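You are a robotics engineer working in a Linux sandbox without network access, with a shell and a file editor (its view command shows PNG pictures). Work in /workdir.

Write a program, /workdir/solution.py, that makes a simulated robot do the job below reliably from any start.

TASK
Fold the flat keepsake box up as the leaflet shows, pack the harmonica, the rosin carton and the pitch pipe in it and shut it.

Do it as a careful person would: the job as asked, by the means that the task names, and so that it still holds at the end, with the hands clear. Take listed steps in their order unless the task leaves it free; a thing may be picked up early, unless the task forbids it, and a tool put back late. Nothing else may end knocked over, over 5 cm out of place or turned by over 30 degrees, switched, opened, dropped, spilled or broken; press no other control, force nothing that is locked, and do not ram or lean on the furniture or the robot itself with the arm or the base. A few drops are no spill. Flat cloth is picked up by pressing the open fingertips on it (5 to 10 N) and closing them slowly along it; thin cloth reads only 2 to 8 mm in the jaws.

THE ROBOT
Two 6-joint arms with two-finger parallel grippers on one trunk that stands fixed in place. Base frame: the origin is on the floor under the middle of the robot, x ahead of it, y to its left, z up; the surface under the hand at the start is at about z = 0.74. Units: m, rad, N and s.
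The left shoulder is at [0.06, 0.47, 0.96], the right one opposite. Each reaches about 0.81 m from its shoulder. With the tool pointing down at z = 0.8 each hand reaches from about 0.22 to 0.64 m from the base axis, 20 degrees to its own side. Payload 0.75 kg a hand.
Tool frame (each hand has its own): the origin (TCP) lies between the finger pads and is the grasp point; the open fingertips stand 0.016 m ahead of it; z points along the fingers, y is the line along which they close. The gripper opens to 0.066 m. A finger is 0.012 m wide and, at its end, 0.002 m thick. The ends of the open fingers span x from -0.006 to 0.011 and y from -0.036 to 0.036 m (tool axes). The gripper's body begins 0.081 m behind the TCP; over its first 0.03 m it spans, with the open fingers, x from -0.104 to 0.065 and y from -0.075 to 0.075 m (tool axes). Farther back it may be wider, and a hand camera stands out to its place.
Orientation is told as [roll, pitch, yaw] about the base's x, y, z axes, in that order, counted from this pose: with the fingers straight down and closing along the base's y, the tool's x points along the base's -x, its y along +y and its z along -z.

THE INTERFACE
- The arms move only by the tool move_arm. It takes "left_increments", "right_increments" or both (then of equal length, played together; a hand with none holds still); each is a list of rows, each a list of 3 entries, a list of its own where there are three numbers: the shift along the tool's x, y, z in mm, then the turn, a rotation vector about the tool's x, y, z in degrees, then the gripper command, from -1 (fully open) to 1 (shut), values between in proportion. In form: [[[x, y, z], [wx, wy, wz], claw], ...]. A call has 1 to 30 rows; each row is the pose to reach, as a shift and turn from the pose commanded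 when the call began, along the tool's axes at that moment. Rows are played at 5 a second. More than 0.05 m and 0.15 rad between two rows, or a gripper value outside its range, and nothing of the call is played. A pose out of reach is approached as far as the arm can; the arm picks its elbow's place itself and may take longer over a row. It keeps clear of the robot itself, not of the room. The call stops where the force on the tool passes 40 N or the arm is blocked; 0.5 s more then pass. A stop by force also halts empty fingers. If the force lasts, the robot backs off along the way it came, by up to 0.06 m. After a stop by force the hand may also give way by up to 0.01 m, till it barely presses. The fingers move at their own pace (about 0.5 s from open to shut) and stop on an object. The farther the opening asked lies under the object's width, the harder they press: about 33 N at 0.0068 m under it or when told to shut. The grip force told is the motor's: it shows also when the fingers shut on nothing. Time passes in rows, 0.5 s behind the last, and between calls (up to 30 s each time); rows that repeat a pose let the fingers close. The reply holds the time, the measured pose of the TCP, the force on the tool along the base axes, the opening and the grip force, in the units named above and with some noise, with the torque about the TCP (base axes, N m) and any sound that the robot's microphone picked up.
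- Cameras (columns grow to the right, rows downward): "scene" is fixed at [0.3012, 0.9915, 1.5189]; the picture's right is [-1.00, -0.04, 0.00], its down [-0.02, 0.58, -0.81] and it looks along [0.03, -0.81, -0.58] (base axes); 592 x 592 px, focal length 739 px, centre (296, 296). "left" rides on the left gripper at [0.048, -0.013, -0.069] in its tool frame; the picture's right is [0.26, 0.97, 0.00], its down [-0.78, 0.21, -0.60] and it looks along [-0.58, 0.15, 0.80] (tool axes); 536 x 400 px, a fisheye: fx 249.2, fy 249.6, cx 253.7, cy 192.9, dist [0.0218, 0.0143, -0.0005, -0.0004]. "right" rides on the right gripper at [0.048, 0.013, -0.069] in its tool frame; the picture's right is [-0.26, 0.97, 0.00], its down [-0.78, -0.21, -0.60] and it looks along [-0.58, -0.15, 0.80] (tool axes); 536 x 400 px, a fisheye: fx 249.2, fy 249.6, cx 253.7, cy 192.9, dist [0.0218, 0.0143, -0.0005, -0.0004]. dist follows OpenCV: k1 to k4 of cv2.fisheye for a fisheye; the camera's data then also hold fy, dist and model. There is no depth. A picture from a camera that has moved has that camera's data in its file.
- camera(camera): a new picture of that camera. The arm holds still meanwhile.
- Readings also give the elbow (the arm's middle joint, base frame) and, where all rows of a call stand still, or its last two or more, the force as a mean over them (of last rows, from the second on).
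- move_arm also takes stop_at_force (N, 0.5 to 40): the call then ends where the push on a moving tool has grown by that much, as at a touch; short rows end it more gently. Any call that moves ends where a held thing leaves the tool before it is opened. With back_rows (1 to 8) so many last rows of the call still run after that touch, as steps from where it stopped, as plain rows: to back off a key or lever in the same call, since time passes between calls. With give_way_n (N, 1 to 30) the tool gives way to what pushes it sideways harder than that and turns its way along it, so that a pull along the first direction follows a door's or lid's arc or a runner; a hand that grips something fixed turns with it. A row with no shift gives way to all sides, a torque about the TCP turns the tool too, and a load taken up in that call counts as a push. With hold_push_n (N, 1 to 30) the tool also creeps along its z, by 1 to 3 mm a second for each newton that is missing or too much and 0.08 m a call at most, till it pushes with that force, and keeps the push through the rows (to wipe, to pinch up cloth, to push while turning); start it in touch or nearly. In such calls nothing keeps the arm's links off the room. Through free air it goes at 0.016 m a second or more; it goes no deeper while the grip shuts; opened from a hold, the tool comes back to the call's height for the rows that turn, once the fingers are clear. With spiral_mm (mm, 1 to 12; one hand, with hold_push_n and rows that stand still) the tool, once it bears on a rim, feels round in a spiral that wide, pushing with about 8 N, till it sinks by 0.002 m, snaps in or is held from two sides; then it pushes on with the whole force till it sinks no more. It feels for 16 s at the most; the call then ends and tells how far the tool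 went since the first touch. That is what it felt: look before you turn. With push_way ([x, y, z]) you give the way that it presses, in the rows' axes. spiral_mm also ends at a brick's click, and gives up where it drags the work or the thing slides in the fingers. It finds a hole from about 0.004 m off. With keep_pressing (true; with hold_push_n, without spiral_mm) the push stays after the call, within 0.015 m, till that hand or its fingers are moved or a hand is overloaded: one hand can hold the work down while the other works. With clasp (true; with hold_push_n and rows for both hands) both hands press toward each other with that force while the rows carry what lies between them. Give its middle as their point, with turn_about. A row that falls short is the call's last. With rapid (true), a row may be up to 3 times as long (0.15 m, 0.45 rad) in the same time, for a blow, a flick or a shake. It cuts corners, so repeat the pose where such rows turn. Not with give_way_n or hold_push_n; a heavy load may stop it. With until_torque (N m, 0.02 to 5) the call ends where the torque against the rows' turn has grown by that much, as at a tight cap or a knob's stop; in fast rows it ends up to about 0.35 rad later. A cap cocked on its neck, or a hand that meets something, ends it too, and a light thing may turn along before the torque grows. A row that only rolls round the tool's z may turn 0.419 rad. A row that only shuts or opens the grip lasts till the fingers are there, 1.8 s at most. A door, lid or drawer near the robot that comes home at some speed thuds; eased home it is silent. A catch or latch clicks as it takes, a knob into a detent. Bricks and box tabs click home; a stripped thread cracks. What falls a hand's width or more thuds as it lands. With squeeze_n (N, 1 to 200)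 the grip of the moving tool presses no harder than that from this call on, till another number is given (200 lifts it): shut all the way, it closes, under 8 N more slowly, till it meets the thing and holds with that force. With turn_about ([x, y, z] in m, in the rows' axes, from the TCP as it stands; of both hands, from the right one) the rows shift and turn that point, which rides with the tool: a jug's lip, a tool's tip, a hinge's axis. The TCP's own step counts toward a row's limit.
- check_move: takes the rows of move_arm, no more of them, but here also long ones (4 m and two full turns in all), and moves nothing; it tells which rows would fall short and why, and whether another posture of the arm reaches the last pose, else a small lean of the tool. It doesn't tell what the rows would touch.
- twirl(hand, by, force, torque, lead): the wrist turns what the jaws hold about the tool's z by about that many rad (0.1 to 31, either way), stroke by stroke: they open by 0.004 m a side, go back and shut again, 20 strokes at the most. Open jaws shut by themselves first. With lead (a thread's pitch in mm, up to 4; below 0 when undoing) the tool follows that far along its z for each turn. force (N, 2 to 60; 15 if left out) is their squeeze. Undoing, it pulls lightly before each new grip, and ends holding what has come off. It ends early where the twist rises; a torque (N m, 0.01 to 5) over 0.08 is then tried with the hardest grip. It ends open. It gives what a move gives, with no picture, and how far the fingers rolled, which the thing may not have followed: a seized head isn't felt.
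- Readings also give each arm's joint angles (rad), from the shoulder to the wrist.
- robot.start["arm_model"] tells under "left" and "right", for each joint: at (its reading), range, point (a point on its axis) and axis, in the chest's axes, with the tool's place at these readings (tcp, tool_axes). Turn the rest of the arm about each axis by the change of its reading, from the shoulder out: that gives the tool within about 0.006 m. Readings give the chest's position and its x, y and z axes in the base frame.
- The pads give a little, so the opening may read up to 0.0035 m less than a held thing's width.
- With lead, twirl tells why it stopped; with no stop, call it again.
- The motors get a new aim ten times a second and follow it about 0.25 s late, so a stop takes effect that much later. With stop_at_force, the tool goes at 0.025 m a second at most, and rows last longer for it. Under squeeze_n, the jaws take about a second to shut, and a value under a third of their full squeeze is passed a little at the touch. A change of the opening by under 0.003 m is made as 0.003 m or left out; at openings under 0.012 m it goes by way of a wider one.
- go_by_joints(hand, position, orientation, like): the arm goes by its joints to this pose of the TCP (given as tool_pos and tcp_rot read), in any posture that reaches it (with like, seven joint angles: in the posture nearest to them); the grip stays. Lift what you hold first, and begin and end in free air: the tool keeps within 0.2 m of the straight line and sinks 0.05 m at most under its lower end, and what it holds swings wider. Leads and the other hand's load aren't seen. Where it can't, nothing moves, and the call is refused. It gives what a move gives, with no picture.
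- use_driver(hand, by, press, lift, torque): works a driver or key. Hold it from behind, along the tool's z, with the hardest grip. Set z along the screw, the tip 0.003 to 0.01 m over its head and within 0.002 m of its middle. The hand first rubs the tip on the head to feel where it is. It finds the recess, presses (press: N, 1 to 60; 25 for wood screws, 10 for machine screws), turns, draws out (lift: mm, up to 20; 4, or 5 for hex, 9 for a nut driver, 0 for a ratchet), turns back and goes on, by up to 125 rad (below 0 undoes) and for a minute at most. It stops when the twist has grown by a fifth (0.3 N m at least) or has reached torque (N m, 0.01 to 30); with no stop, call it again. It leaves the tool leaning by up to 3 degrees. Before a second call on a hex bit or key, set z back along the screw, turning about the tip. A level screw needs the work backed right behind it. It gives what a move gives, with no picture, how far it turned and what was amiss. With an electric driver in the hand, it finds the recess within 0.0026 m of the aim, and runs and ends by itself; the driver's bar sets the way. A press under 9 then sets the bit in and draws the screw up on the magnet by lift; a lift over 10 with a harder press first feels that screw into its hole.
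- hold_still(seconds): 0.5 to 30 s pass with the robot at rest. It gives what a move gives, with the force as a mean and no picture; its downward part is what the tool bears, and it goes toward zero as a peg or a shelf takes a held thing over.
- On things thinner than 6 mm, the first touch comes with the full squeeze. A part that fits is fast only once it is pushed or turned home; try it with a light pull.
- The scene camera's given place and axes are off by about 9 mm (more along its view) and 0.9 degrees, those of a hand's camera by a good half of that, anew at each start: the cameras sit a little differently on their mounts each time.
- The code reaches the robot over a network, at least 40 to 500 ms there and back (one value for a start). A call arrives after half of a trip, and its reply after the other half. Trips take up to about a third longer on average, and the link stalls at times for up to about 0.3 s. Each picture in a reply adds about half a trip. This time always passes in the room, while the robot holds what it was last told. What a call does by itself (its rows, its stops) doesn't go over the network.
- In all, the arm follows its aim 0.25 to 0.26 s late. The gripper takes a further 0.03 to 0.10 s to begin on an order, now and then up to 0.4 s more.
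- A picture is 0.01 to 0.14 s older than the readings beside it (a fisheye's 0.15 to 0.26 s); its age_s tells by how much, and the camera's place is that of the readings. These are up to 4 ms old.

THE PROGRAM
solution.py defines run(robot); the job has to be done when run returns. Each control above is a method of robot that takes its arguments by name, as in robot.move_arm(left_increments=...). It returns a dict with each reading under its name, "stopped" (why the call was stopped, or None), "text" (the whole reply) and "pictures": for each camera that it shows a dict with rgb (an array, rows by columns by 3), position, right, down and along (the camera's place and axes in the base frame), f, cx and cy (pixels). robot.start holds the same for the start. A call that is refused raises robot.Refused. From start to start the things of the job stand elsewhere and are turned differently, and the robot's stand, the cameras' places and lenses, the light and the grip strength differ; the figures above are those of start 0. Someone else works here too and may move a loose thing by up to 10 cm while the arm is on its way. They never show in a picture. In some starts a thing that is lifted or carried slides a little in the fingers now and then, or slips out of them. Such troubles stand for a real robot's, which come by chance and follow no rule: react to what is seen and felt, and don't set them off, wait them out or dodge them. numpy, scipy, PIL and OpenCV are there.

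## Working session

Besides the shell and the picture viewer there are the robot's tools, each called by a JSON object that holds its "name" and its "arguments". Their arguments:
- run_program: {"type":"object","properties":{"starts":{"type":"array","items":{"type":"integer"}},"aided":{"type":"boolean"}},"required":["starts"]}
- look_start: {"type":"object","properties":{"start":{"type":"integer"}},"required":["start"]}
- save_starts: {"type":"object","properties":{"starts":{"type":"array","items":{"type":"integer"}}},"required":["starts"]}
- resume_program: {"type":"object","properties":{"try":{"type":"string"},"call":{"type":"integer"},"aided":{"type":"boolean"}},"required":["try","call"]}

Start 0 reads:
clock: 0.0
left_tool_pos: [0.3193, 0.1513, 1.0421]
left_tcp_rot: [0.012, 0.008, -0.004]
left_ft_force: [0.3, -0.7, 1.0]
left_wrist_torque: [-0.07, -0.01, 0.01]
left_grip_width: 0.066
left_finger_force: 0.0
left_joint angles: [0.888, 0.185, 0.0, 1.393, 0.0, 1.58, 0.883]
left_elbow: [0.1321, 0.3821, 1.244]
right_tool_pos: [0.3319, -0.1186, 1.0399]
right_tcp_rot: [-0.012, 0.011, 0.005]
right_ft_force: [-0.6, 1.3, -0.3]
right_wrist_torque: [-0.01, -0.03, -0.02]
right_grip_width: 0.066
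right_finger_force: 0.1
right_joint angles: [0.913, 0.309, 0.0, 1.222, 0.002, 1.628, 0.908]
right_elbow: [0.151, -0.3531, 1.228]
chest position: [0.0001, 0.0, 0.9598]
chest axes: [[1.0, 0.0, 0.0], [0.0, 1.0, 0.0], [0.0, 0.0, 1.0]]
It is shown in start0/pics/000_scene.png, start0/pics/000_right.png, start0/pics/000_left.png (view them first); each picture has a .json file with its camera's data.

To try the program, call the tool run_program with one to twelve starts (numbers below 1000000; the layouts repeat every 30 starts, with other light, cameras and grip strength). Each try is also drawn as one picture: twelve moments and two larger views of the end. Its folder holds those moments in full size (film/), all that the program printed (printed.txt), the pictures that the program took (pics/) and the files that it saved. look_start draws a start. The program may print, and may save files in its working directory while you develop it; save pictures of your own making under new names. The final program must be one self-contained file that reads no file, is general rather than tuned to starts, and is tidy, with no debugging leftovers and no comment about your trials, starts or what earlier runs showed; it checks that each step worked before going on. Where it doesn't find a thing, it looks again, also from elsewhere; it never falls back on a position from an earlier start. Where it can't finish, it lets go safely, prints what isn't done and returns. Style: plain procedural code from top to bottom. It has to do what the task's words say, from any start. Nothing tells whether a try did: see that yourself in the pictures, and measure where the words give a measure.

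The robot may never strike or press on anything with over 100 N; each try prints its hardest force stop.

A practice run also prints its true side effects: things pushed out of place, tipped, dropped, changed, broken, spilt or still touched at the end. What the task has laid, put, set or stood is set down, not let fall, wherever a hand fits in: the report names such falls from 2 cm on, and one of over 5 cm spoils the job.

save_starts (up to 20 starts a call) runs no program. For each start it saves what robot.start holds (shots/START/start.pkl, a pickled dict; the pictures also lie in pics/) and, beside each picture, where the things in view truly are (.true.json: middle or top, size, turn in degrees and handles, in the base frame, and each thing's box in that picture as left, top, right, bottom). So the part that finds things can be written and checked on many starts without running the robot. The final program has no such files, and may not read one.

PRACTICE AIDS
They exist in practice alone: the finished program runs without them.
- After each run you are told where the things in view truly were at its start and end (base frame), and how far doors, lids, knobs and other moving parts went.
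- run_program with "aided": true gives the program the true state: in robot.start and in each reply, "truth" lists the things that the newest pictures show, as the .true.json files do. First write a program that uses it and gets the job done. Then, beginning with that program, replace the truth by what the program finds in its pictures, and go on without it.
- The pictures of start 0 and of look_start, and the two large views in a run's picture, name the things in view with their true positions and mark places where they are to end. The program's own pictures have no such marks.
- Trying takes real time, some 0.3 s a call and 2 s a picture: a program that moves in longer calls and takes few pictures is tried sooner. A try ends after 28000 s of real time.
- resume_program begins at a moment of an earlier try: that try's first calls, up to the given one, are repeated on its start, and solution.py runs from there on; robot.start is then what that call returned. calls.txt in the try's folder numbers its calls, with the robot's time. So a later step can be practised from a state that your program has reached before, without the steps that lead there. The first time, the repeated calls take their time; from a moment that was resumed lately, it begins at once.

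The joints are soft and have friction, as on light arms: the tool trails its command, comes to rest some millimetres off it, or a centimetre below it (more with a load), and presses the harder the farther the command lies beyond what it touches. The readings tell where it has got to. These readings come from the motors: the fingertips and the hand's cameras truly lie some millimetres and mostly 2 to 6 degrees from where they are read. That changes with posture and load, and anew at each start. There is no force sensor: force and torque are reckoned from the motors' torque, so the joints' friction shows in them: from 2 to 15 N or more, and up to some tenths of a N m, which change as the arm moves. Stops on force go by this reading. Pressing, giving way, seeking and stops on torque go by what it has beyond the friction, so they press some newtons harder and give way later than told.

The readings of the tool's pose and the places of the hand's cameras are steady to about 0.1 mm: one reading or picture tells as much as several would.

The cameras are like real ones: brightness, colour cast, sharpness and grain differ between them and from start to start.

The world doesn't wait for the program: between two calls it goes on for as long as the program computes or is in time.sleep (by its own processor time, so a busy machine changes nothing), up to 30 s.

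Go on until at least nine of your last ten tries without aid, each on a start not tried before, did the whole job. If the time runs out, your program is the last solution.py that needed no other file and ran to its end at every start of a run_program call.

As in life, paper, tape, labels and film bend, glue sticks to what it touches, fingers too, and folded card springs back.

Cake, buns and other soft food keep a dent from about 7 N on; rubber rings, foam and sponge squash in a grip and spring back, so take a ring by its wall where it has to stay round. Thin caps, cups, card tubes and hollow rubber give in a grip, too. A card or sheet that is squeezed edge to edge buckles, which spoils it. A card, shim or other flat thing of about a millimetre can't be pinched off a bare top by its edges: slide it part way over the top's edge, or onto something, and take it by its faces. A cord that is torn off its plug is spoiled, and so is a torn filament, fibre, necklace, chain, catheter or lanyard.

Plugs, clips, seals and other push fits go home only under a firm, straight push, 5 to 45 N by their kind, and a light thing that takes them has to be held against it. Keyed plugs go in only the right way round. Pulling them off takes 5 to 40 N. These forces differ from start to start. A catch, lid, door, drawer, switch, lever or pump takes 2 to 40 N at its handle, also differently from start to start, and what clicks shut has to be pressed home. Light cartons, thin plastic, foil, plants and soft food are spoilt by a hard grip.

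```bash
cd /workdir; ls -laR . | head -60; cat start0/pics/*.json; nproc; free -g; python3 -c "import numpy, scipy, cv2, PIL; print(numpy.__version__, scipy.__version__, cv2.__version__, PIL.__version__)"; pip list 2>/dev/null
```

```text
.:
total 16
drwxr-xr-x  4 agent agent 4096 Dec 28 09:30 .
drwxr-xr-x 22 root  root  4096 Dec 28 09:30 ..
drwxr-xr-x  2 agent agent 4096 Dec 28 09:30 pics
drwxr-xr-x  3 agent agent 4096 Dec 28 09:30 start0

./pics:
total 8
drwxr-xr-x 2 agent agent 4096 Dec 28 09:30 .
drwxr-xr-x 4 agent agent 4096 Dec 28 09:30 ..

./start0:
total 12
drwxr-xr-x 3 agent agent 4096 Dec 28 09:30 .
drwxr-xr-x 4 agent agent 4096 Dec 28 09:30 ..
drwxr-xr-x 2 agent agent 4096 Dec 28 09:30 pics

./start0/pics:
total 1208
drwxr-xr-x 2 agent agent   4096 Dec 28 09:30 .
drwxr-xr-x 3 agent agent   4096 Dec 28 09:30 ..
-rw-r--r-- 1 agent agent    274 Jan  1  1970 000_left.json
-rw-r--r-- 1 agent agent 341484 Jan  1  1970 000_left.png
-rw-r--r-- 1 agent agent    277 Jan  1  1970 000_right.json
-rw-r--r-- 1 agent agent 314589 Jan  1  1970 000_right.png
-rw-r--r-- 1 agent agent    197 Jan  1  1970 000_scene.json
-rw-r--r-- 1 agent agent 556519 Jan  1  1970 000_scene.png
{"position": [0.2714, 0.1378, 1.1116], "right": [-0.2518, 0.9677, 0.0132], "down": [0.7826, 0.1956, 0.591], "along": [0.5693, 0.1591, -0.8066], "f": 249.2, "cx": 253.7, "cy": 192.9, "fy": 249.6, "dist": [0.0218, 0.0143, -0.0005, -0.0004], "model": "fisheye", "age_s": 0.221}{"position": [0.2852, -0.1048, 1.1101], "right": [0.2523, 0.9675, -0.0168], "down": [0.7844, -0.1944, 0.5891], "along": [0.5666, -0.1619, -0.808], "f": 249.2, "cx": 253.7, "cy": 192.9, "fy": 249.6, "dist": [0.0218, 0.0143, -0.0005, -0.0004], "model": "fisheye", "age_s": 0.181}{"position": [0.3012, 0.9915, 1.5189], "right": [-0.9992, -0.0412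, 0.0], "down": [-0.024, 0.583, -0.8121], "along": [0.0335, -0.8115, -0.5835], "f": 739.2, "cx": 296.0, "cy": 296.0, "age_s": 0.052}2
               total        used        free      shared  buff/cache   available
Mem:               3           0           3           0           0           3
Swap:              0           0           0
2.3.5 1.16.1 4.12.0 12.3.0
```

View /workdir/start0/pics/000_scene.png

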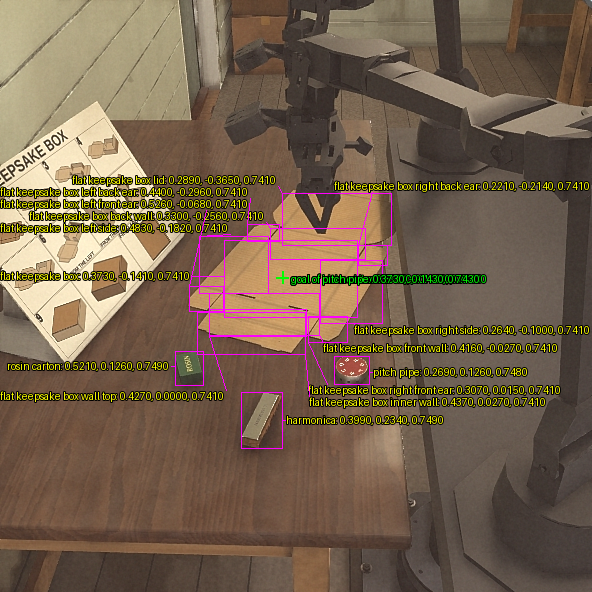

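View /workdir/start0/pics/000_right.png

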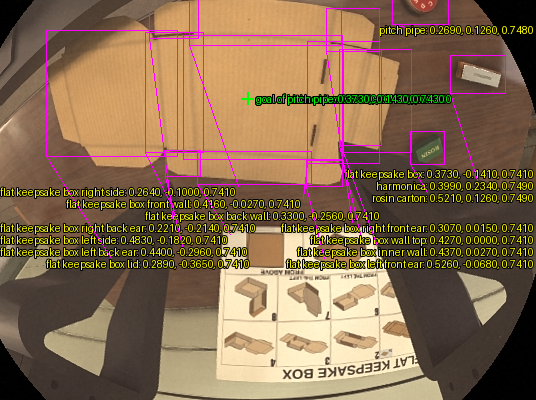

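View /workdir/start0/pics/000_left.png

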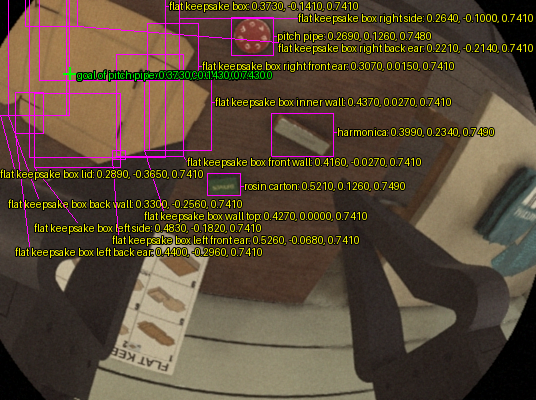

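{"name": "save_starts", "arguments": {"starts": [0,1,2,3,4,5,6,7,8,9,10,11,12,13,14]}}

```text
shots/0: start.pkl, pics/000_scene.true.json, pics/000_right.true.json, pics/000_left.true.json
shots/1: start.pkl, pics/000_scene.true.json, pics/000_right.true.json, pics/000_left.true.json
shots/2: start.pkl, pics/000_scene.true.json, pics/000_right.true.json, pics/000_left.true.json
shots/3: start.pkl, pics/000_scene.true.json, pics/000_right.true.json, pics/000_left.true.json
shots/4: start.pkl, pics/000_scene.true.json, pics/000_right.true.json, pics/000_left.true.json
shots/5: start.pkl, pics/000_scene.true.json, pics/000_right.true.json, pics/000_left.true.json
shots/6: start.pkl, pics/000_scene.true.json, pics/000_right.true.json, pics/000_left.true.json
shots/7: start.pkl, pics/000_scene.true.json, pics/000_right.true.json, pics/000_left.true.json
shots/8: start.pkl, pics/000_scene.true.json, pics/000_right.true.json, pics/000_left.true.json
shots/9: start.pkl, pics/000_scene.true.json, pics/000_right.true.json, pics/000_left.true.json
shots/10: start.pkl, pics/000_scene.true.json, pics/000_right.true.json, pics/000_left.true.json
shots/11: start.pkl, pics/000_scene.true.json, pics/000_right.true.json, pics/000_left.true.json
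shots/12: start.pkl, pics/000_scene.true.json, pics/000_right.true.json, pics/000_left.true.json
shots/13: start.pkl, pics/000_scene.true.json, pics/000_right.true.json, pics/000_left.true.json
shots/14: start.pkl, pics/000_scene.true.json, pics/000_right.true.json, pics/000_left.true.json
```

```bash
cd /workdir; ls -R shots/0; cat shots/0/pics/000_scene.true.json; echo; python3 -c "
import pickle
d=pickle.load(open('shots/0/start.pkl','rb'))
for k,v in d.items():
    if k=='pictures':
        for c,p in v.items(): print(c,{a:(b if a!='rgb' else b.shape) for a,b in p.items()})
    else: print(k,v)
"
```

```text
shots/0:
pics
start.pkl

shots/0/pics:
000_left.json
000_left.png
000_left.true.json
000_right.json
000_right.png
000_right.true.json
000_scene.json
000_scene.png
000_scene.true.json
{"time_s": 0.0, "things": [{"name": "flat keepsake box", "centre": [0.373, -0.141, 0.741], "size": [0.183, 0.193, 0.003], "yaw": 159.0, "tilt": 0, "foot_top_z": [0.74, 0.743], "box": [224, 240, 357, 317]}, {"name": "harmonica", "centre": [0.399, 0.234, 0.749], "size": [0.1, 0.027, 0.018], "yaw": -105.0, "tilt": 0, "foot_top_z": [0.74, 0.758], "box": [241, 392, 282, 448]}, {"name": "flat keepsake box inside", "top": [0.373, -0.143, 0.743], "size": [0.156, 0.156], "yaw": 159.0}, {"name": "rosin carton", "centre": [0.521, 0.126, 0.749], "size": [0.052, 0.034, 0.018], "yaw": -71.0, "tilt": 0, "foot_top_z": [0.74, 0.758], "box": [175, 351, 203, 385]}, {"name": "pitch pipe", "centre": [0.269, 0.126, 0.748], "size": [0.054, 0.054, 0.017], "yaw": -51.0, "tilt": 0, "foot_top_z": [0.74, 0.757], "box": [334, 356, 369, 384]}, {"name": "flat keepsake box right side", "centre": [0.264, -0.1, 0.741], "moves": "turns", "axis": [0.35, 0.94, 0.0], "pivot": [0.288, -0.109, 0.741], "now": 0.0, "shut_open":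 [90.0, 0.0], "box": [320, 260, 382, 323]}, {"name": "flat keepsake box front wall", "centre": [0.416, -0.027, 0.741], "moves": "turns", "axis": [0.94, -0.35, 0.0], "pivot": [0.407, -0.051, 0.741], "now": -0.0, "shut_open": [90.0, 0.0], "box": [209, 293, 319, 335]}, {"name": "flat keepsake box back wall", "centre": [0.33, -0.256, 0.741], "moves": "turns", "axis": [-0.94, 0.35, 0.0], "pivot": [0.339, -0.232, 0.741], "now": -0.0, "shut_open": [90.0, 0.0], "box": [270, 228, 365, 259]}, {"name": "flat keepsake box right front ear", "centre": [0.307, 0.015, 0.741], "handles": [[0.319, 0.034, 0.741]], "moves": "turns", "axis": [0.94, -0.35, 0.0], "pivot": [0.296, -0.012, 0.741], "now": -0.0, "shut_open": [90.0, 0.0], "box": [308, 316, 347, 342]}, {"name": "flat keepsake box right back ear", "centre": [0.221, -0.214, 0.741], "handles": [[0.217, -0.236, 0.741]], "moves": "turns", "axis": [-0.94, 0.35, 0.0], "pivot": [0.23, -0.187, 0.741], "now": 0.0, "shut_open": [90.0, 0.0], "box": [358, 245, 387, 265]}, {"name": "flat keepsake box wall top", "centre": [0.427, 0.0, 0.741], "moves": "turns", "axis": [0.94, -0.35, 0.0], "pivot": [0.425, -0.003, 0.741], "now": -0.0, "shut_open": [90.0, 0.0], "box": [209, 309, 306, 336]}, {"name": "flat keepsake box left side", "centre": [0.483, -0.182, 0.741], "moves": "turns", "axis": [-0.35, -0.94, 0.0], "pivot": [0.459, -0.173, 0.741], "now": 0.0, "shut_open": [90.0, 0.0], "box": [199, 236, 268, 293]}, {"name": "flat keepsake box inner wall", "centre": [0.437, 0.027, 0.741], "handles": [[0.443, 0.043, 0.741]], "moves": "turns", "axis": [0.94, -0.35, 0.0], "pivot": [0.428, 0.003, 0.741], "now": 0.0, "shut_open": [90.0, 0.0], "box": [197, 312, 305, 354]}, {"name": "flat keepsake box left front ear", "centre": [0.526, -0.068, 0.741], "handles": [[0.525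, -0.043, 0.741]], "moves": "turns", "axis": [0.94, -0.35, 0.0], "pivot": [0.516, -0.095, 0.741], "now": -0.0, "shut_open": [90.0, 0.0], "box": [189, 286, 223, 311]}, {"name": "flat keepsake box left back ear", "centre": [0.44, -0.296, 0.741], "handles": [[0.423, -0.313, 0.741]], "moves": "turns", "axis": [-0.94, 0.35, 0.0], "pivot": [0.451, -0.27, 0.741], "now": 0.0, "shut_open": [90.0, 0.0], "box": [247, 224, 279, 241]}, {"name": "flat keepsake box lid", "centre": [0.289, -0.365, 0.741], "moves": "turns", "axis": [-0.94, 0.35, 0.0], "pivot": [0.322, -0.279, 0.741], "now": 0.0, "shut_open": [90.0, 0.0], "box": [282, 193, 391, 245]}]}
stopped None
text clock: 0.0
left_tool_pos: [0.3193, 0.1513, 1.0421]
left_tcp_rot: [0.012, 0.008, -0.004]
left_ft_force: [0.3, -0.7, 1.0]
left_wrist_torque: [-0.07, -0.01, 0.01]
left_grip_width: 0.066
left_finger_force: 0.0
left_joint angles: [0.888, 0.185, 0.0, 1.393, 0.0, 1.58, 0.883]
left_elbow: [0.1321, 0.3821, 1.244]
right_tool_pos: [0.3319, -0.1186, 1.0399]
right_tcp_rot: [-0.012, 0.011, 0.005]
right_ft_force: [-0.6, 1.3, -0.3]
right_wrist_torque: [-0.01, -0.03, -0.02]
right_grip_width: 0.066
right_finger_force: 0.1
right_joint angles: [0.913, 0.309, 0.0, 1.222, 0.002, 1.628, 0.908]
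right_elbow: [0.151, -0.3531, 1.228]
chest position: [0.0001, 0.0, 0.9598]
chest axes: [[1.0, 0.0, 0.0], [0.0, 1.0, 0.0], [0.0, 0.0, 1.0]]
clock 0.0
left_tool_pos [0.3193, 0.1513, 1.0421]
left_tcp_rot [0.012, 0.008, -0.004]
left_ft_force [0.3, -0.7, 1.0]
left_wrist_torque [-0.07, -0.01, 0.01]
left_grip_width 0.066
left_finger_force 0.0
left_joint angles [0.888, 0.185, 0.0, 1.393, 0.0, 1.58, 0.883]
left_elbow [0.1321, 0.3821, 1.244]
right_tool_pos [0.3319, -0.1186, 1.0399]
right_tcp_rot [-0.012, 0.011, 0.005]
right_ft_force [-0.6, 1.3, -0.3]
right_wrist_torque [-0.01, -0.03, -0.02]
right_grip_width 0.066
right_finger_force 0.1
right_joint angles [0.913, 0.309, 0.0, 1.222, 0.002, 1.628, 0.908]
right_elbow [0.151, -0.3531, 1.228]
chest position [0.0001, 0.0, 0.9598]
chest axes [[1.0, 0.0, 0.0], [0.0, 1.0, 0.0], [0.0, 0.0, 1.0]]
scene {'position': array([0.3012, 0.9915, 1.5189]), 'right': array([-0.9992, -0.0412,  0.    ]), 'down': array([-0.024 ,  0.583 , -0.8121]), 'along': array([ 0.0335, -0.8115, -0.5835]), 'f': 739.2, 'cx': 296.0, 'cy': 296.0, 'age_s': 0.052, 'rgb': (592, 592, 3)}
right {'position': array([ 0.2852, -0.1048,  1.1101]), 'right': array([ 0.2523,  0.9675, -0.0168]), 'down': array([ 0.7844, -0.1944,  0.5891]), 'along': array([ 0.5666, -0.1619, -0.808 ]), 'f': 249.2, 'cx': 253.7, 'cy': 192.9, 'fy': 249.6, 'dist': array([ 0.0218,  0.0143, -0.0005, -0.0004]), 'model': 'fisheye', 'age_s': 0.181, 'rgb': (400, 536, 3)}
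left {'position': array([0.2714, 0.1378, 1.1116]), 'right': array([-0.2518,  0.9677,  0.0132]), 'down': array([0.7826, 0.1956, 0.591 ]), 'along': array([ 0.5693,  0.1591, -0.8066]), 'f': 249.2, 'cx': 253.7, 'cy': 192.9, 'fy': 249.6, 'dist': array([ 0.0218,  0.0143, -0.0005, -0.0004]), 'model': 'fisheye', 'age_s': 0.221, 'rgb': (400, 536, 3)}
arm_model {'left': {'at': [0.88802, 0.1857, 0.0, 1.39207, -0.00052, 1.57917, 0.88401], 'range': [[-3.05433, 3.05433], [-1.81514, 1.22173], [0.0, 0.0], [0.03491, 3.10669], [-3.05433, 3.05433], [-1.8326, 2.19911], [-3.05433, 3.05433]], 'point': [[0.06, 0.47, -0.048], [0.06, 0.47, 0.0], [0.06, 0.47, 0.0], [0.1319, 0.3816, 0.2838], [0.2581, 0.2265, 0.2825], [0.3212, 0.1489, 0.2818], [0.3202, 0.1502, 0.177]], 'axis': [[0.0, 0.0, -1.0], [0.7758, 0.631, 0.0], [0.0, 0.0, 0.0], [0.7758, 0.631, 0.0], [-0.631, 0.7758, 0.0069], [0.7758, 0.631, 0.0006], [0.0091, -0.0122, 0.9999]], 'slides': [False, False, False, False, False, False, False], 'tcp': [0.3194, 0.1513, 0.0821], 'tool_axes': [[-1.0, 0.0032, 0.0084], [0.0033, 0.9999, 0.0121], [-0.0084, 0.0122, -0.9999]]}, 'right': {'at': [0.91211, 0.30927, 0.0, 1.22191, 0.0014, 1.62804, 0.90687], 'range': [[-3.05433, 3.05433], [-1.81514, 1.22173], [0.0, 0.0], [0.03491, 3.10669], [-3.05433, 3.05433], [-1.8326, 2.19911], [-3.05433, 3.05433]], 'point': [[0.06, -0.47, -0.0481], [0.06, -0.47, 0.0], [0.06, -0.47, 0.0], [0.1506, -0.3529, 0.2676], [0.2729, -0.1949, 0.2756], [0.3341, -0.1159, 0.2795], [0.3328, -0.1173, 0.1748]], 'axis': [[0.0, 0.0, 1.0], [-0.7908, 0.6121, 0.0], [0.0, 0.0, 0.0], [-0.7908, 0.6121, 0.0], [0.6116, 0.7902, 0.0396], [-0.7908, 0.612, 0.0014], [-0.0118, -0.0131, -0.9998]], 'slides': [False, False, False, False, False, False, False], 'tcp': [0.3318, -0.1185, 0.0798], 'tool_axes': [[-0.9999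, -0.0044, 0.0111], [-0.0046, 0.9999, -0.013], [-0.011, -0.0131, -0.9999]]}}
```

```bash
cd /workdir; mkdir -p v; python3 -c "
from PIL import Image
import numpy as np
ims=[Image.open(f'shots/{i}/pics/000_scene.png') for i in range(0,6)]
W=Image.new('RGB',(592*3,592*2))
for i,m in enumerate(ims): W.paste(m,((i%3)*592,(i//3)*592))
W.save('v/a.png')
m=Image.open('shots/0/pics/000_right.png'); m.resize((536*3,1200),Image.LANCZOS).save('v/b.png')
"
```

```text
(no output)
```

View /workdir/v/a.png

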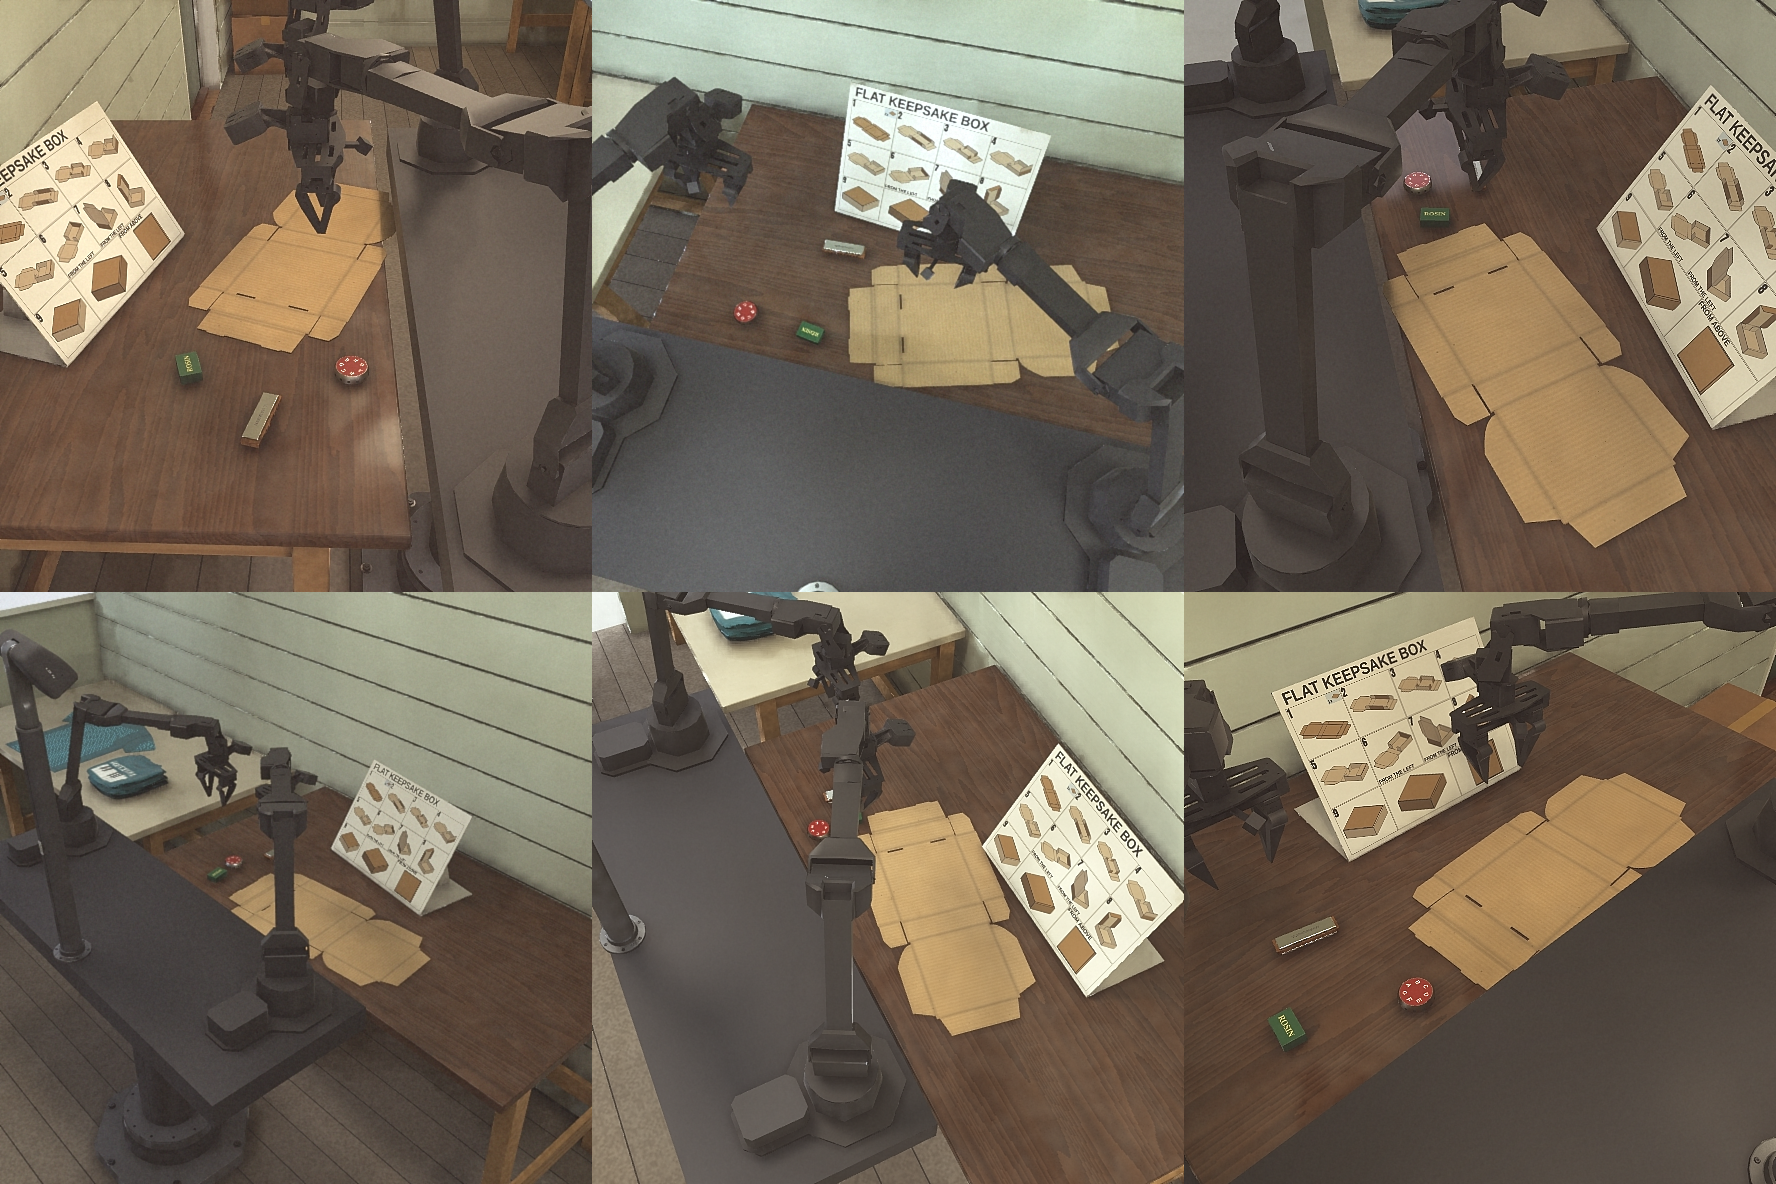

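View /workdir/v/b.png

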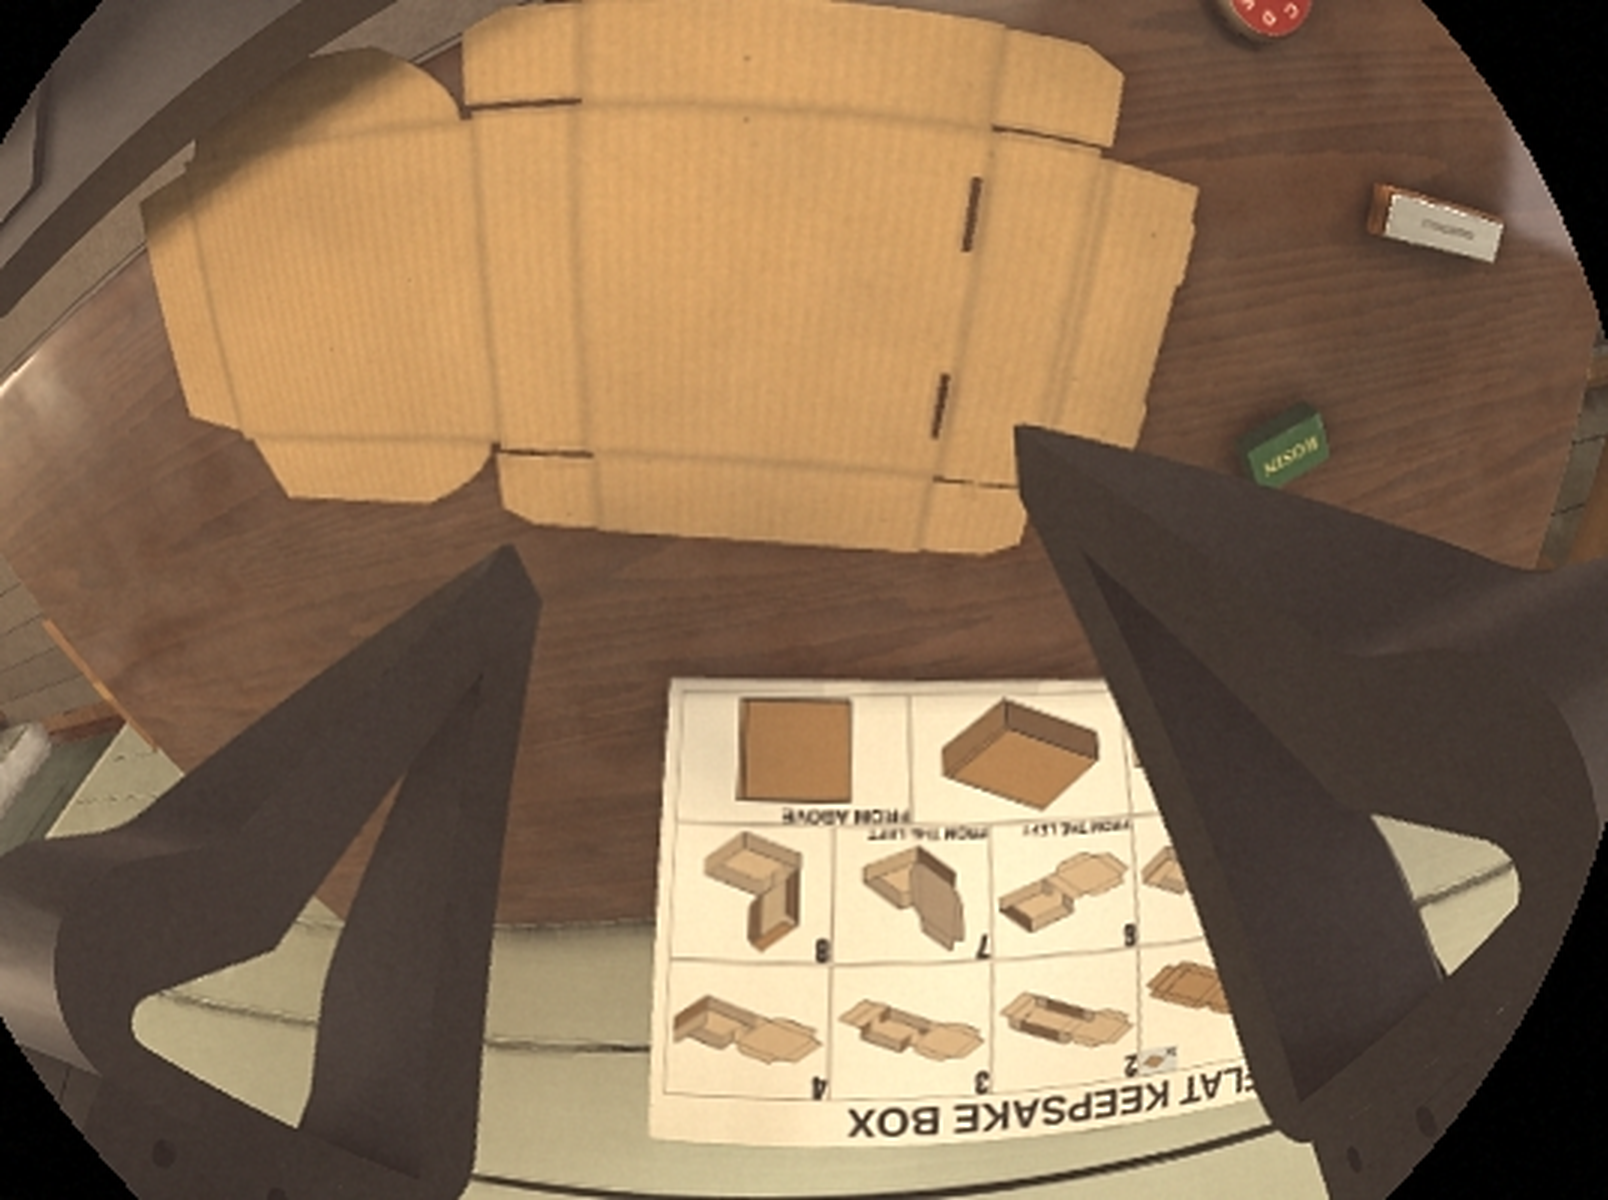

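```bash
cd /workdir; python3 -c "
import json,pickle,glob
for i in range(15):
    th={}
    for c in ['scene','left','right']:
        for t in json.load(open(f'shots/{i}/pics/000_{c}.true.json'))['things']: th[t['name']]=t
    b=th['flat keepsake box']
    print(i,b['centre'],b['size'],b['yaw'], th.get('flat keepsake box inside',{}).get('size'), [ (n[:4],th[n]['centre'],th[n]['size'],th[n]['yaw']) for n in ['harmonica','rosin carton','pitch pipe'] if n in th])
    d=pickle.load(open(f'shots/{i}/start.pkl','rb'))
    print('    ',d['left_tool_pos'],d['right_tool_pos'],d['chest position'],d['pictures']['scene']['position'],d['pictures']['scene']['f'], d['pictures']['left']['f'], d['arm_model']['left']['point'][1], set(th)-set(n for n in th if 'keepsake' in n or n in ['harmonica','rosin carton','pitch pipe']))
print(list(th))
"
```

```text
0 [0.373, -0.141, 0.741] [0.183, 0.193, 0.003] 159.0 [0.156, 0.156] [('harm', [0.399, 0.234, 0.749], [0.1, 0.027, 0.018], -105.0), ('rosi', [0.521, 0.126, 0.749], [0.052, 0.034, 0.018], -71.0), ('pitc', [0.269, 0.126, 0.748], [0.054, 0.054, 0.017], -51.0)]
     [0.3193, 0.1513, 1.0421] [0.3319, -0.1186, 1.0399] [0.0001, 0.0, 0.9598] [0.3012 0.9915 1.5189] 739.2 249.2 [0.06, 0.47, 0.0] set()
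1 [0.367, -0.103, 0.741] [0.183, 0.193, 0.003] -165.0 [0.156, 0.156] [('harm', [0.487, 0.155, 0.749], [0.1, 0.027, 0.018], -87.0), ('rosi', [0.271, 0.169, 0.749], [0.052, 0.034, 0.018], 82.0), ('pitc', [0.283, 0.32, 0.748], [0.054, 0.054, 0.017], 139.0)]
     [0.3652, 0.3185, 1.074] [0.346, -0.0675, 0.9929] [0.0001, 0.0002, 0.9599] [-0.0569 -0.0654  1.8025] 510.5 249.2 [0.06, 0.47, 0.0] {'box leaflet'}
2 [0.353, -0.144, 0.741] [0.183, 0.193, 0.003] -167.0 [0.156, 0.156] [('harm', [0.409, 0.21, 0.749], [0.1, 0.027, 0.018], -96.0), ('rosi', [0.307, 0.104, 0.749], [0.052, 0.034, 0.018], -15.0), ('pitc', [0.295, 0.208, 0.748], [0.054, 0.054, 0.017], -145.0)]
     [0.4023, 0.1924, 0.9692] [0.3325, -0.1164, 1.0152] [-0.0001, -0.0001, 0.9601] [ 0.1611 -0.788   1.5356] 649.3 249.2 [0.06, 0.47, 0.0] set()
3 [0.394, -0.153, 0.741] [0.183, 0.193, 0.003] -174.0 [0.156, 0.156] [('harm', [0.548, 0.129, 0.749], [0.1, 0.027, 0.018], -175.0), ('rosi', [0.328, 0.147, 0.749], [0.052, 0.034, 0.018], 12.0), ('pitc', [0.407, 0.17, 0.748], [0.054, 0.054, 0.017], 77.0)]
     [0.3289, 0.128, 1.0177] [0.3201, -0.1485, 1.0303] [-0.0001, 0.0001, 0.9601] [-0.8233 -1.5012  2.0473] 813.3 249.2 [0.06, 0.47, 0.0] set()
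4 [0.433, -0.081, 0.741] [0.183, 0.193, 0.003] 170.0 [0.156, 0.156] [('harm', [0.365, 0.217, 0.749], [0.1, 0.027, 0.018], 173.0), ('rosi', [0.356, 0.15, 0.749], [0.052, 0.034, 0.018], 72.0), ('pitc', [0.265, 0.14, 0.748], [0.054, 0.054, 0.017], 149.0)]
     [0.3588, 0.2136, 1.0453] [0.2841, -0.049, 1.0613] [0.0, 0.0001, 0.9597] [-0.0974 -0.9798  2.22  ] 813.3 249.2 [0.06, 0.47, 0.0] set()
5 [0.328, -0.158, 0.741] [0.183, 0.193, 0.003] -175.0 [0.156, 0.156] [('harm', [0.484, 0.183, 0.749], [0.1, 0.027, 0.018], 78.0), ('rosi', [0.355, 0.29, 0.749], [0.052, 0.034, 0.018], 174.0), ('pitc', [0.283, 0.122, 0.748], [0.054, 0.054, 0.017], 171.0)]
     [0.406, 0.2564, 1.0126] [0.3926, -0.1387, 0.9673] [-0.0001, -0.0, 0.9601] [-0.1552  0.3975  1.5196] 633.3 249.2 [0.06, 0.47, 0.0] {'box leaflet'}
6 [0.453, -0.252, 0.741] [0.183, 0.193, 0.003] 169.0 [0.156, 0.156] [('harm', [0.565, 0.125, 0.749], [0.1, 0.027, 0.018], -166.0), ('rosi', [0.31, 0.124, 0.749], [0.052, 0.034, 0.018], 160.0), ('pitc', [0.54, 0.013, 0.748], [0.054, 0.054, 0.017], -60.0)]
     [0.3418, 0.0869, 1.0218] [0.3099, -0.1688, 1.0615] [0.0, 0.0, 0.9599] [0.2085 0.9108 1.5668] 813.3 249.2 [0.06, 0.47, 0.0] set()
7 [0.469, -0.229, 0.741] [0.183, 0.193, 0.003] 178.0 [0.156, 0.156] [('harm', [0.629, 0.1, 0.749], [0.1, 0.027, 0.018], -113.0), ('rosi', [0.551, 0.075, 0.749], [0.052, 0.034, 0.018], -156.0), ('pitc', [0.663, 0.234, 0.748], [0.054, 0.054, 0.017], 153.0)]
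     [0.3286, 0.7115, 0.9893] [0.3743, -0.1845, 1.014] [-0.0, -0.0, 0.96] [ 0.2669 -0.8987  1.4811] 561.3 249.2 [0.06, 0.47, 0.0] {'folded recital t-shirt'}
8 [0.348, -0.067, 0.741] [0.183, 0.193, 0.003] 166.0 [0.156, 0.156] [('harm', [0.542, 0.268, 0.749], [0.1, 0.027, 0.018], -168.0), ('rosi', [0.538, 0.15, 0.749], [0.052, 0.034, 0.018], -22.0), ('pitc', [0.418, 0.234, 0.748], [0.054, 0.054, 0.017], 100.0)]
     [0.4268, 0.3798, 1.0122] [0.3441, -0.0739, 0.9741] [0.0, 0.0001, 0.96] [ 0.4337 -0.837   1.3975] 595.3 249.2 [0.06, 0.47, 0.0] set()
9 [0.266, -0.166, 0.741] [0.183, 0.193, 0.003] -176.0 [0.156, 0.156] [('harm', [0.488, 0.268, 0.749], [0.1, 0.027, 0.018], -59.0), ('rosi', [0.448, 0.147, 0.749], [0.052, 0.034, 0.018], 127.0), ('pitc', [0.295, 0.222, 0.748], [0.054, 0.054, 0.017], 163.0)]
     [0.3558, 0.2197, 1.0399] [0.3396, -0.0933, 1.0139] [-0.0, -0.0001, 0.96] [-0.2336  0.4985  1.4053] 592.2 249.2 [0.06, 0.47, 0.0] {'box leaflet'}
10 [0.458, 0.008, 0.741] [0.183, 0.193, 0.003] 176.0 [0.156, 0.156] [('harm', [0.444, 0.322, 0.749], [0.1, 0.027, 0.018], 102.0), ('rosi', [0.363, 0.372, 0.749], [0.052, 0.034, 0.018], 84.0), ('pitc', [0.283, 0.211, 0.748], [0.054, 0.054, 0.017], -172.0)]
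     [0.3631, 0.4497, 0.9763] [0.2858, 0.0331, 0.9432] [0.0, -0.0001, 0.9599] [-0.1205 -0.6423  1.8842] 772.8 249.2 [0.06, 0.47, 0.0] set()
11 [0.413, -0.086, 0.741] [0.183, 0.193, 0.003] -170.0 [0.156, 0.156] [('harm', [0.641, 0.084, 0.749], [0.1, 0.027, 0.018], 33.0), ('rosi', [0.408, 0.165, 0.749], [0.052, 0.034, 0.018], -145.0), ('pitc', [0.508, 0.302, 0.748], [0.054, 0.054, 0.017], 160.0)]
     [0.3626, 0.2075, 1.032] [0.3442, -0.0732, 0.9733] [0.0, 0.0001, 0.9603] [ 0.2281 -0.5705  1.6246] 581.1 249.2 [0.06, 0.47, 0.0] set()
12 [0.31, -0.047, 0.741] [0.183, 0.193, 0.003] -146.0 [0.156, 0.156] [('harm', [0.48, 0.153, 0.749], [0.1, 0.027, 0.018], 68.0), ('rosi', [0.387, 0.316, 0.749], [0.052, 0.034, 0.018], 28.0), ('pitc', [0.274, 0.313, 0.748], [0.054, 0.054, 0.017], 2.0)]
     [0.4233, 0.362, 1.0069] [0.3494, -0.0421, 0.9728] [-0.0001, -0.0001, 0.96] [ 0.2573 -0.7917  1.438 ] 624.3 249.2 [0.06, 0.47, 0.0] set()
13 [0.386, -0.161, 0.741] [0.183, 0.193, 0.003] -176.0 [0.156, 0.156] [('harm', [0.397, 0.214, 0.749], [0.1, 0.027, 0.018], 55.0), ('rosi', [0.477, 0.116, 0.749], [0.052, 0.034, 0.018], 54.0), ('pitc', [0.293, 0.211, 0.748], [0.054, 0.054, 0.017], 77.0)]
     [0.3499, 0.2266, 1.0045] [0.3289, -0.1265, 0.9947] [-0.0, -0.0001, 0.9601] [ 0.0891 -0.8053  1.4792] 572.3 249.2 [0.06, 0.47, 0.0] set()
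14 [0.288, -0.046, 0.741] [0.183, 0.193, 0.003] -172.0 [0.156, 0.156] [('harm', [0.395, 0.23, 0.749], [0.1, 0.027, 0.018], 17.0), ('rosi', [0.274, 0.344, 0.749], [0.052, 0.034, 0.018], -95.0), ('pitc', [0.535, 0.23, 0.748], [0.054, 0.054, 0.017], 86.0)]
     [0.3702, 0.3219, 1.0136] [0.3512, -0.0219, 0.9769] [0.0001, 0.0002, 0.9601] [-0.2142  0.5635  1.3802] 711.4 249.2 [0.06, 0.47, 0.0] set()
['flat keepsake box', 'harmonica', 'flat keepsake box inside', 'rosin carton', 'pitch pipe', 'flat keepsake box left side', 'flat keepsake box left front ear', 'flat keepsake box front wall', 'flat keepsake box left back ear', 'flat keepsake box back wall', 'flat keepsake box wall top', 'flat keepsake box inner wall', 'flat keepsake box right side', 'flat keepsake box right front ear', 'flat keepsake box right back ear', 'flat keepsake box left lid wing']
```

{"name": "save_starts", "arguments": {"starts": [15,16,17,18,19,20,21,22,23,24,25,26,27,28,29]}}

```text
shots/15: start.pkl, pics/000_scene.true.json, pics/000_right.true.json, pics/000_left.true.json
shots/16: start.pkl, pics/000_scene.true.json, pics/000_right.true.json, pics/000_left.true.json
shots/17: start.pkl, pics/000_scene.true.json, pics/000_right.true.json, pics/000_left.true.json
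shots/18: start.pkl, pics/000_scene.true.json, pics/000_right.true.json, pics/000_left.true.json
shots/19: start.pkl, pics/000_scene.true.json, pics/000_right.true.json, pics/000_left.true.json
shots/20: start.pkl, pics/000_scene.true.json, pics/000_right.true.json, pics/000_left.true.json
shots/21: start.pkl, pics/000_scene.true.json, pics/000_right.true.json, pics/000_left.true.json
shots/22: start.pkl, pics/000_scene.true.json, pics/000_right.true.json, pics/000_left.true.json
shots/23: start.pkl, pics/000_scene.true.json, pics/000_right.true.json, pics/000_left.true.json
shots/24: start.pkl, pics/000_scene.true.json, pics/000_right.true.json, pics/000_left.true.json
shots/25: start.pkl, pics/000_scene.true.json, pics/000_right.true.json, pics/000_left.true.json
shots/26: start.pkl, pics/000_scene.true.json, pics/000_right.true.json, pics/000_left.true.json
shots/27: start.pkl, pics/000_scene.true.json, pics/000_right.true.json, pics/000_left.true.json
shots/28: start.pkl, pics/000_scene.true.json, pics/000_right.true.json, pics/000_left.true.json
shots/29: start.pkl, pics/000_scene.true.json, pics/000_right.true.json, pics/000_left.true.json
```

```bash
cd /workdir; python3 -c "
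import json,pickle,glob
import numpy as np
allth={}
for i in range(30):
    th={}
    for c in ['scene','left','right']:
        for t in json.load(open(f'shots/{i}/pics/000_{c}.true.json'))['things']: th[t['name']]=t
    b=th.get('flat keepsake box')
    if i>=15:
        print(i,b['centre'][:2],b['yaw'], [ (n[:4],th[n]['centre'][:2],th[n]['yaw']) for n in ['harmonica','rosin carton','pitch pipe'] if n in th], [(n,th[n].get('centre'),th[n].get('size'),th[n].get('yaw')) for n in th if 'leaflet' in n])
    a=np.radians(b['yaw']); R=np.array([[np.cos(a),-np.sin(a),0],[np.sin(a),np.cos(a),0],[0,0,1]])
    for n,t in th.items():
        if 'pivot' in t:
            allth.setdefault(n,[]).append(np.r_[R.T@(np.array(t['centre'])-b['centre']),R.T@(np.array(t['pivot'])-b['centre']),R.T@np.array(t['axis']),t['shut_open'],R.T@(np.array(t.get('handles',[b['centre']])[0])-b['centre'])])
np.set_printoptions(suppress=True,precision=4,linewidth=200)
for n,v in allth.items(): print(n[18:],len(v),np.mean(v,0))
"
```

```text
15 [0.424, -0.114] 160.0 [('harm', [0.589, 0.117], -17.0), ('rosi', [0.301, 0.112], -43.0), ('pitc', [0.475, 0.15], -69.0)] []
16 [0.344, -0.028] -164.0 [('harm', [0.583, 0.277], -21.0), ('rosi', [0.47, 0.331], 22.0), ('pitc', [0.325, 0.271], -123.0)] []
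17 [0.303, -0.132] 165.0 [('harm', [0.401, 0.162], 164.0), ('rosi', [0.276, 0.132], -49.0), ('pitc', [0.276, 0.237], 131.0)] []
18 [0.431, -0.128] -159.0 [('harm', [0.535, 0.369], 29.0), ('rosi', [0.407, 0.137], -97.0), ('pitc', [0.45, 0.216], -113.0)] []
19 [0.386, -0.026] 179.0 [('harm', [0.341, 0.387], -59.0), ('rosi', [0.276, 0.246], -162.0), ('pitc', [0.443, 0.278], 76.0)] []
20 [0.345, -0.132] -178.0 [('harm', [0.336, 0.293], 157.0), ('rosi', [0.303, 0.185], -155.0), ('pitc', [0.423, 0.197], -152.0)] [('box leaflet', [0.641, -0.034, 0.873], [0.42, 0.193, 0.265], -84.0)]
21 [0.378, -0.195] 167.0 [('harm', [0.524, 0.074], -80.0), ('rosi', [0.402, 0.077], 16.0), ('pitc', [0.302, 0.169], -115.0)] []
22 [0.427, -0.186] 148.0 [('harm', [0.624, 0.111], -133.0), ('rosi', [0.331, 0.089], 40.0), ('pitc', [0.343, 0.27], 142.0)] []
23 [0.43, -0.183] -171.0 [('harm', [0.451, 0.116], 175.0), ('rosi', [0.441, 0.191], 66.0), ('pitc', [0.319, 0.179], -51.0)] []
24 [0.404, -0.26] 149.0 [('harm', [0.514, 0.024], 46.0), ('rosi', [0.311, -0.008], -177.0), ('pitc', [0.417, 0.154], -145.0)] []
25 [0.369, -0.075] -165.0 [('harm', [0.398, 0.372], -70.0), ('rosi', [0.576, 0.236], -172.0), ('pitc', [0.273, 0.301], -75.0)] []
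26 [0.302, -0.053] 170.0 [('harm', [0.463, 0.223], -74.0), ('rosi', [0.312, 0.389], -82.0), ('pitc', [0.37, 0.265], 66.0)] [('box leaflet', [0.647, 0.045, 0.873], [0.42, 0.193, 0.265], -86.0)]
27 [0.442, -0.22] -178.0 [('harm', [0.302, 0.055], 108.0), ('rosi', [0.519, 0.123], -131.0), ('pitc', [0.344, 0.172], 159.0)] []
28 [0.415, -0.15] 168.0 [('harm', [0.434, 0.286], -112.0), ('rosi', [0.428, 0.164], -114.0), ('pitc', [0.29, 0.163], 153.0)] []
29 [0.396, -0.224] 149.0 [('harm', [0.529, 0.191], -8.0), ('rosi', [0.288, 0.107], 131.0), ('pitc', [0.398, 0.121], -25.0)] []
right side 30 [ 0.1172  0.      0.      0.0915 -0.0001  0.      0.0009 -1.0006  0.     90.      0.      0.      0.      0.    ]
front wall 30 [ 0.0001 -0.1223  0.      0.0001 -0.0967  0.     -1.0006 -0.0009  0.     90.      0.      0.      0.      0.    ]
back wall 30 [ 0.      0.1222  0.      0.      0.0965  0.      1.0006  0.0009  0.     90.      0.      0.      0.      0.    ]
right front ear 28 [ 0.1171 -0.1225  0.      0.1179 -0.0932  0.     -1.0005 -0.0009  0.     90.      0.      0.1128 -0.1452  0.    ]
right back ear 30 [ 0.1171  0.1218  0.      0.1177  0.0931  0.      1.0006  0.0009  0.     90.      0.      0.1128  0.1436  0.    ]
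wall top 30 [ 0.0001 -0.1512  0.      0.0002 -0.1477  0.     -1.0006 -0.0009  0.     90.      0.      0.      0.      0.    ]
left side 30 [-0.1171 -0.0001  0.     -0.0915 -0.0001  0.     -0.0009  1.0006  0.     90.      0.      0.      0.      0.    ]
inner wall 30 [ 0.0001 -0.1796  0.      0.0001 -0.1544  0.     -1.0006 -0.0009  0.     90.      0.      0.0001 -0.1968  0.    ]
left front ear 28 [-0.117  -0.1227  0.     -0.1177 -0.0934  0.     -1.0007 -0.0007  0.     90.      0.     -0.1068 -0.1453  0.    ]
left back ear 26 [-0.1169  0.1216  0.     -0.1177  0.0932  0.      1.0006  0.0006  0.     90.      0.     -0.1067  0.1437  0.    ]
lid 13 [ 0.      0.2392  0.     -0.      0.1475  0.      1.0013 -0.0006  0.     90.      0.      0.      0.      0.    ]
right lid wing 13 [ 0.1072  0.2426  0.      0.087   0.2394  0.      0.0009 -1.0009  0.     90.      0.      0.122   0.2544  0.    ]
left lid wing 3 [-0.1067  0.2425  0.     -0.0864  0.2392  0.      0.003   1.0017  0.     90.      0.     -0.1214  0.2542  0.    ]
```

```bash
cd /workdir; python3 -c "
from PIL import Image
import numpy as np
for k in range(2):
    ims=[Image.open(f'shots/{i}/pics/000_scene.png').resize((444,444)) for i in range(6+k*12,18+k*12)]
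    W=Image.new('RGB',(444*4,444*3))
    for i,m in enumerate(ims): W.paste(m,((i%4)*444,(i//4)*444))
    W.save(f'v/a{k}.png')
"
```

```text
(no output)
```

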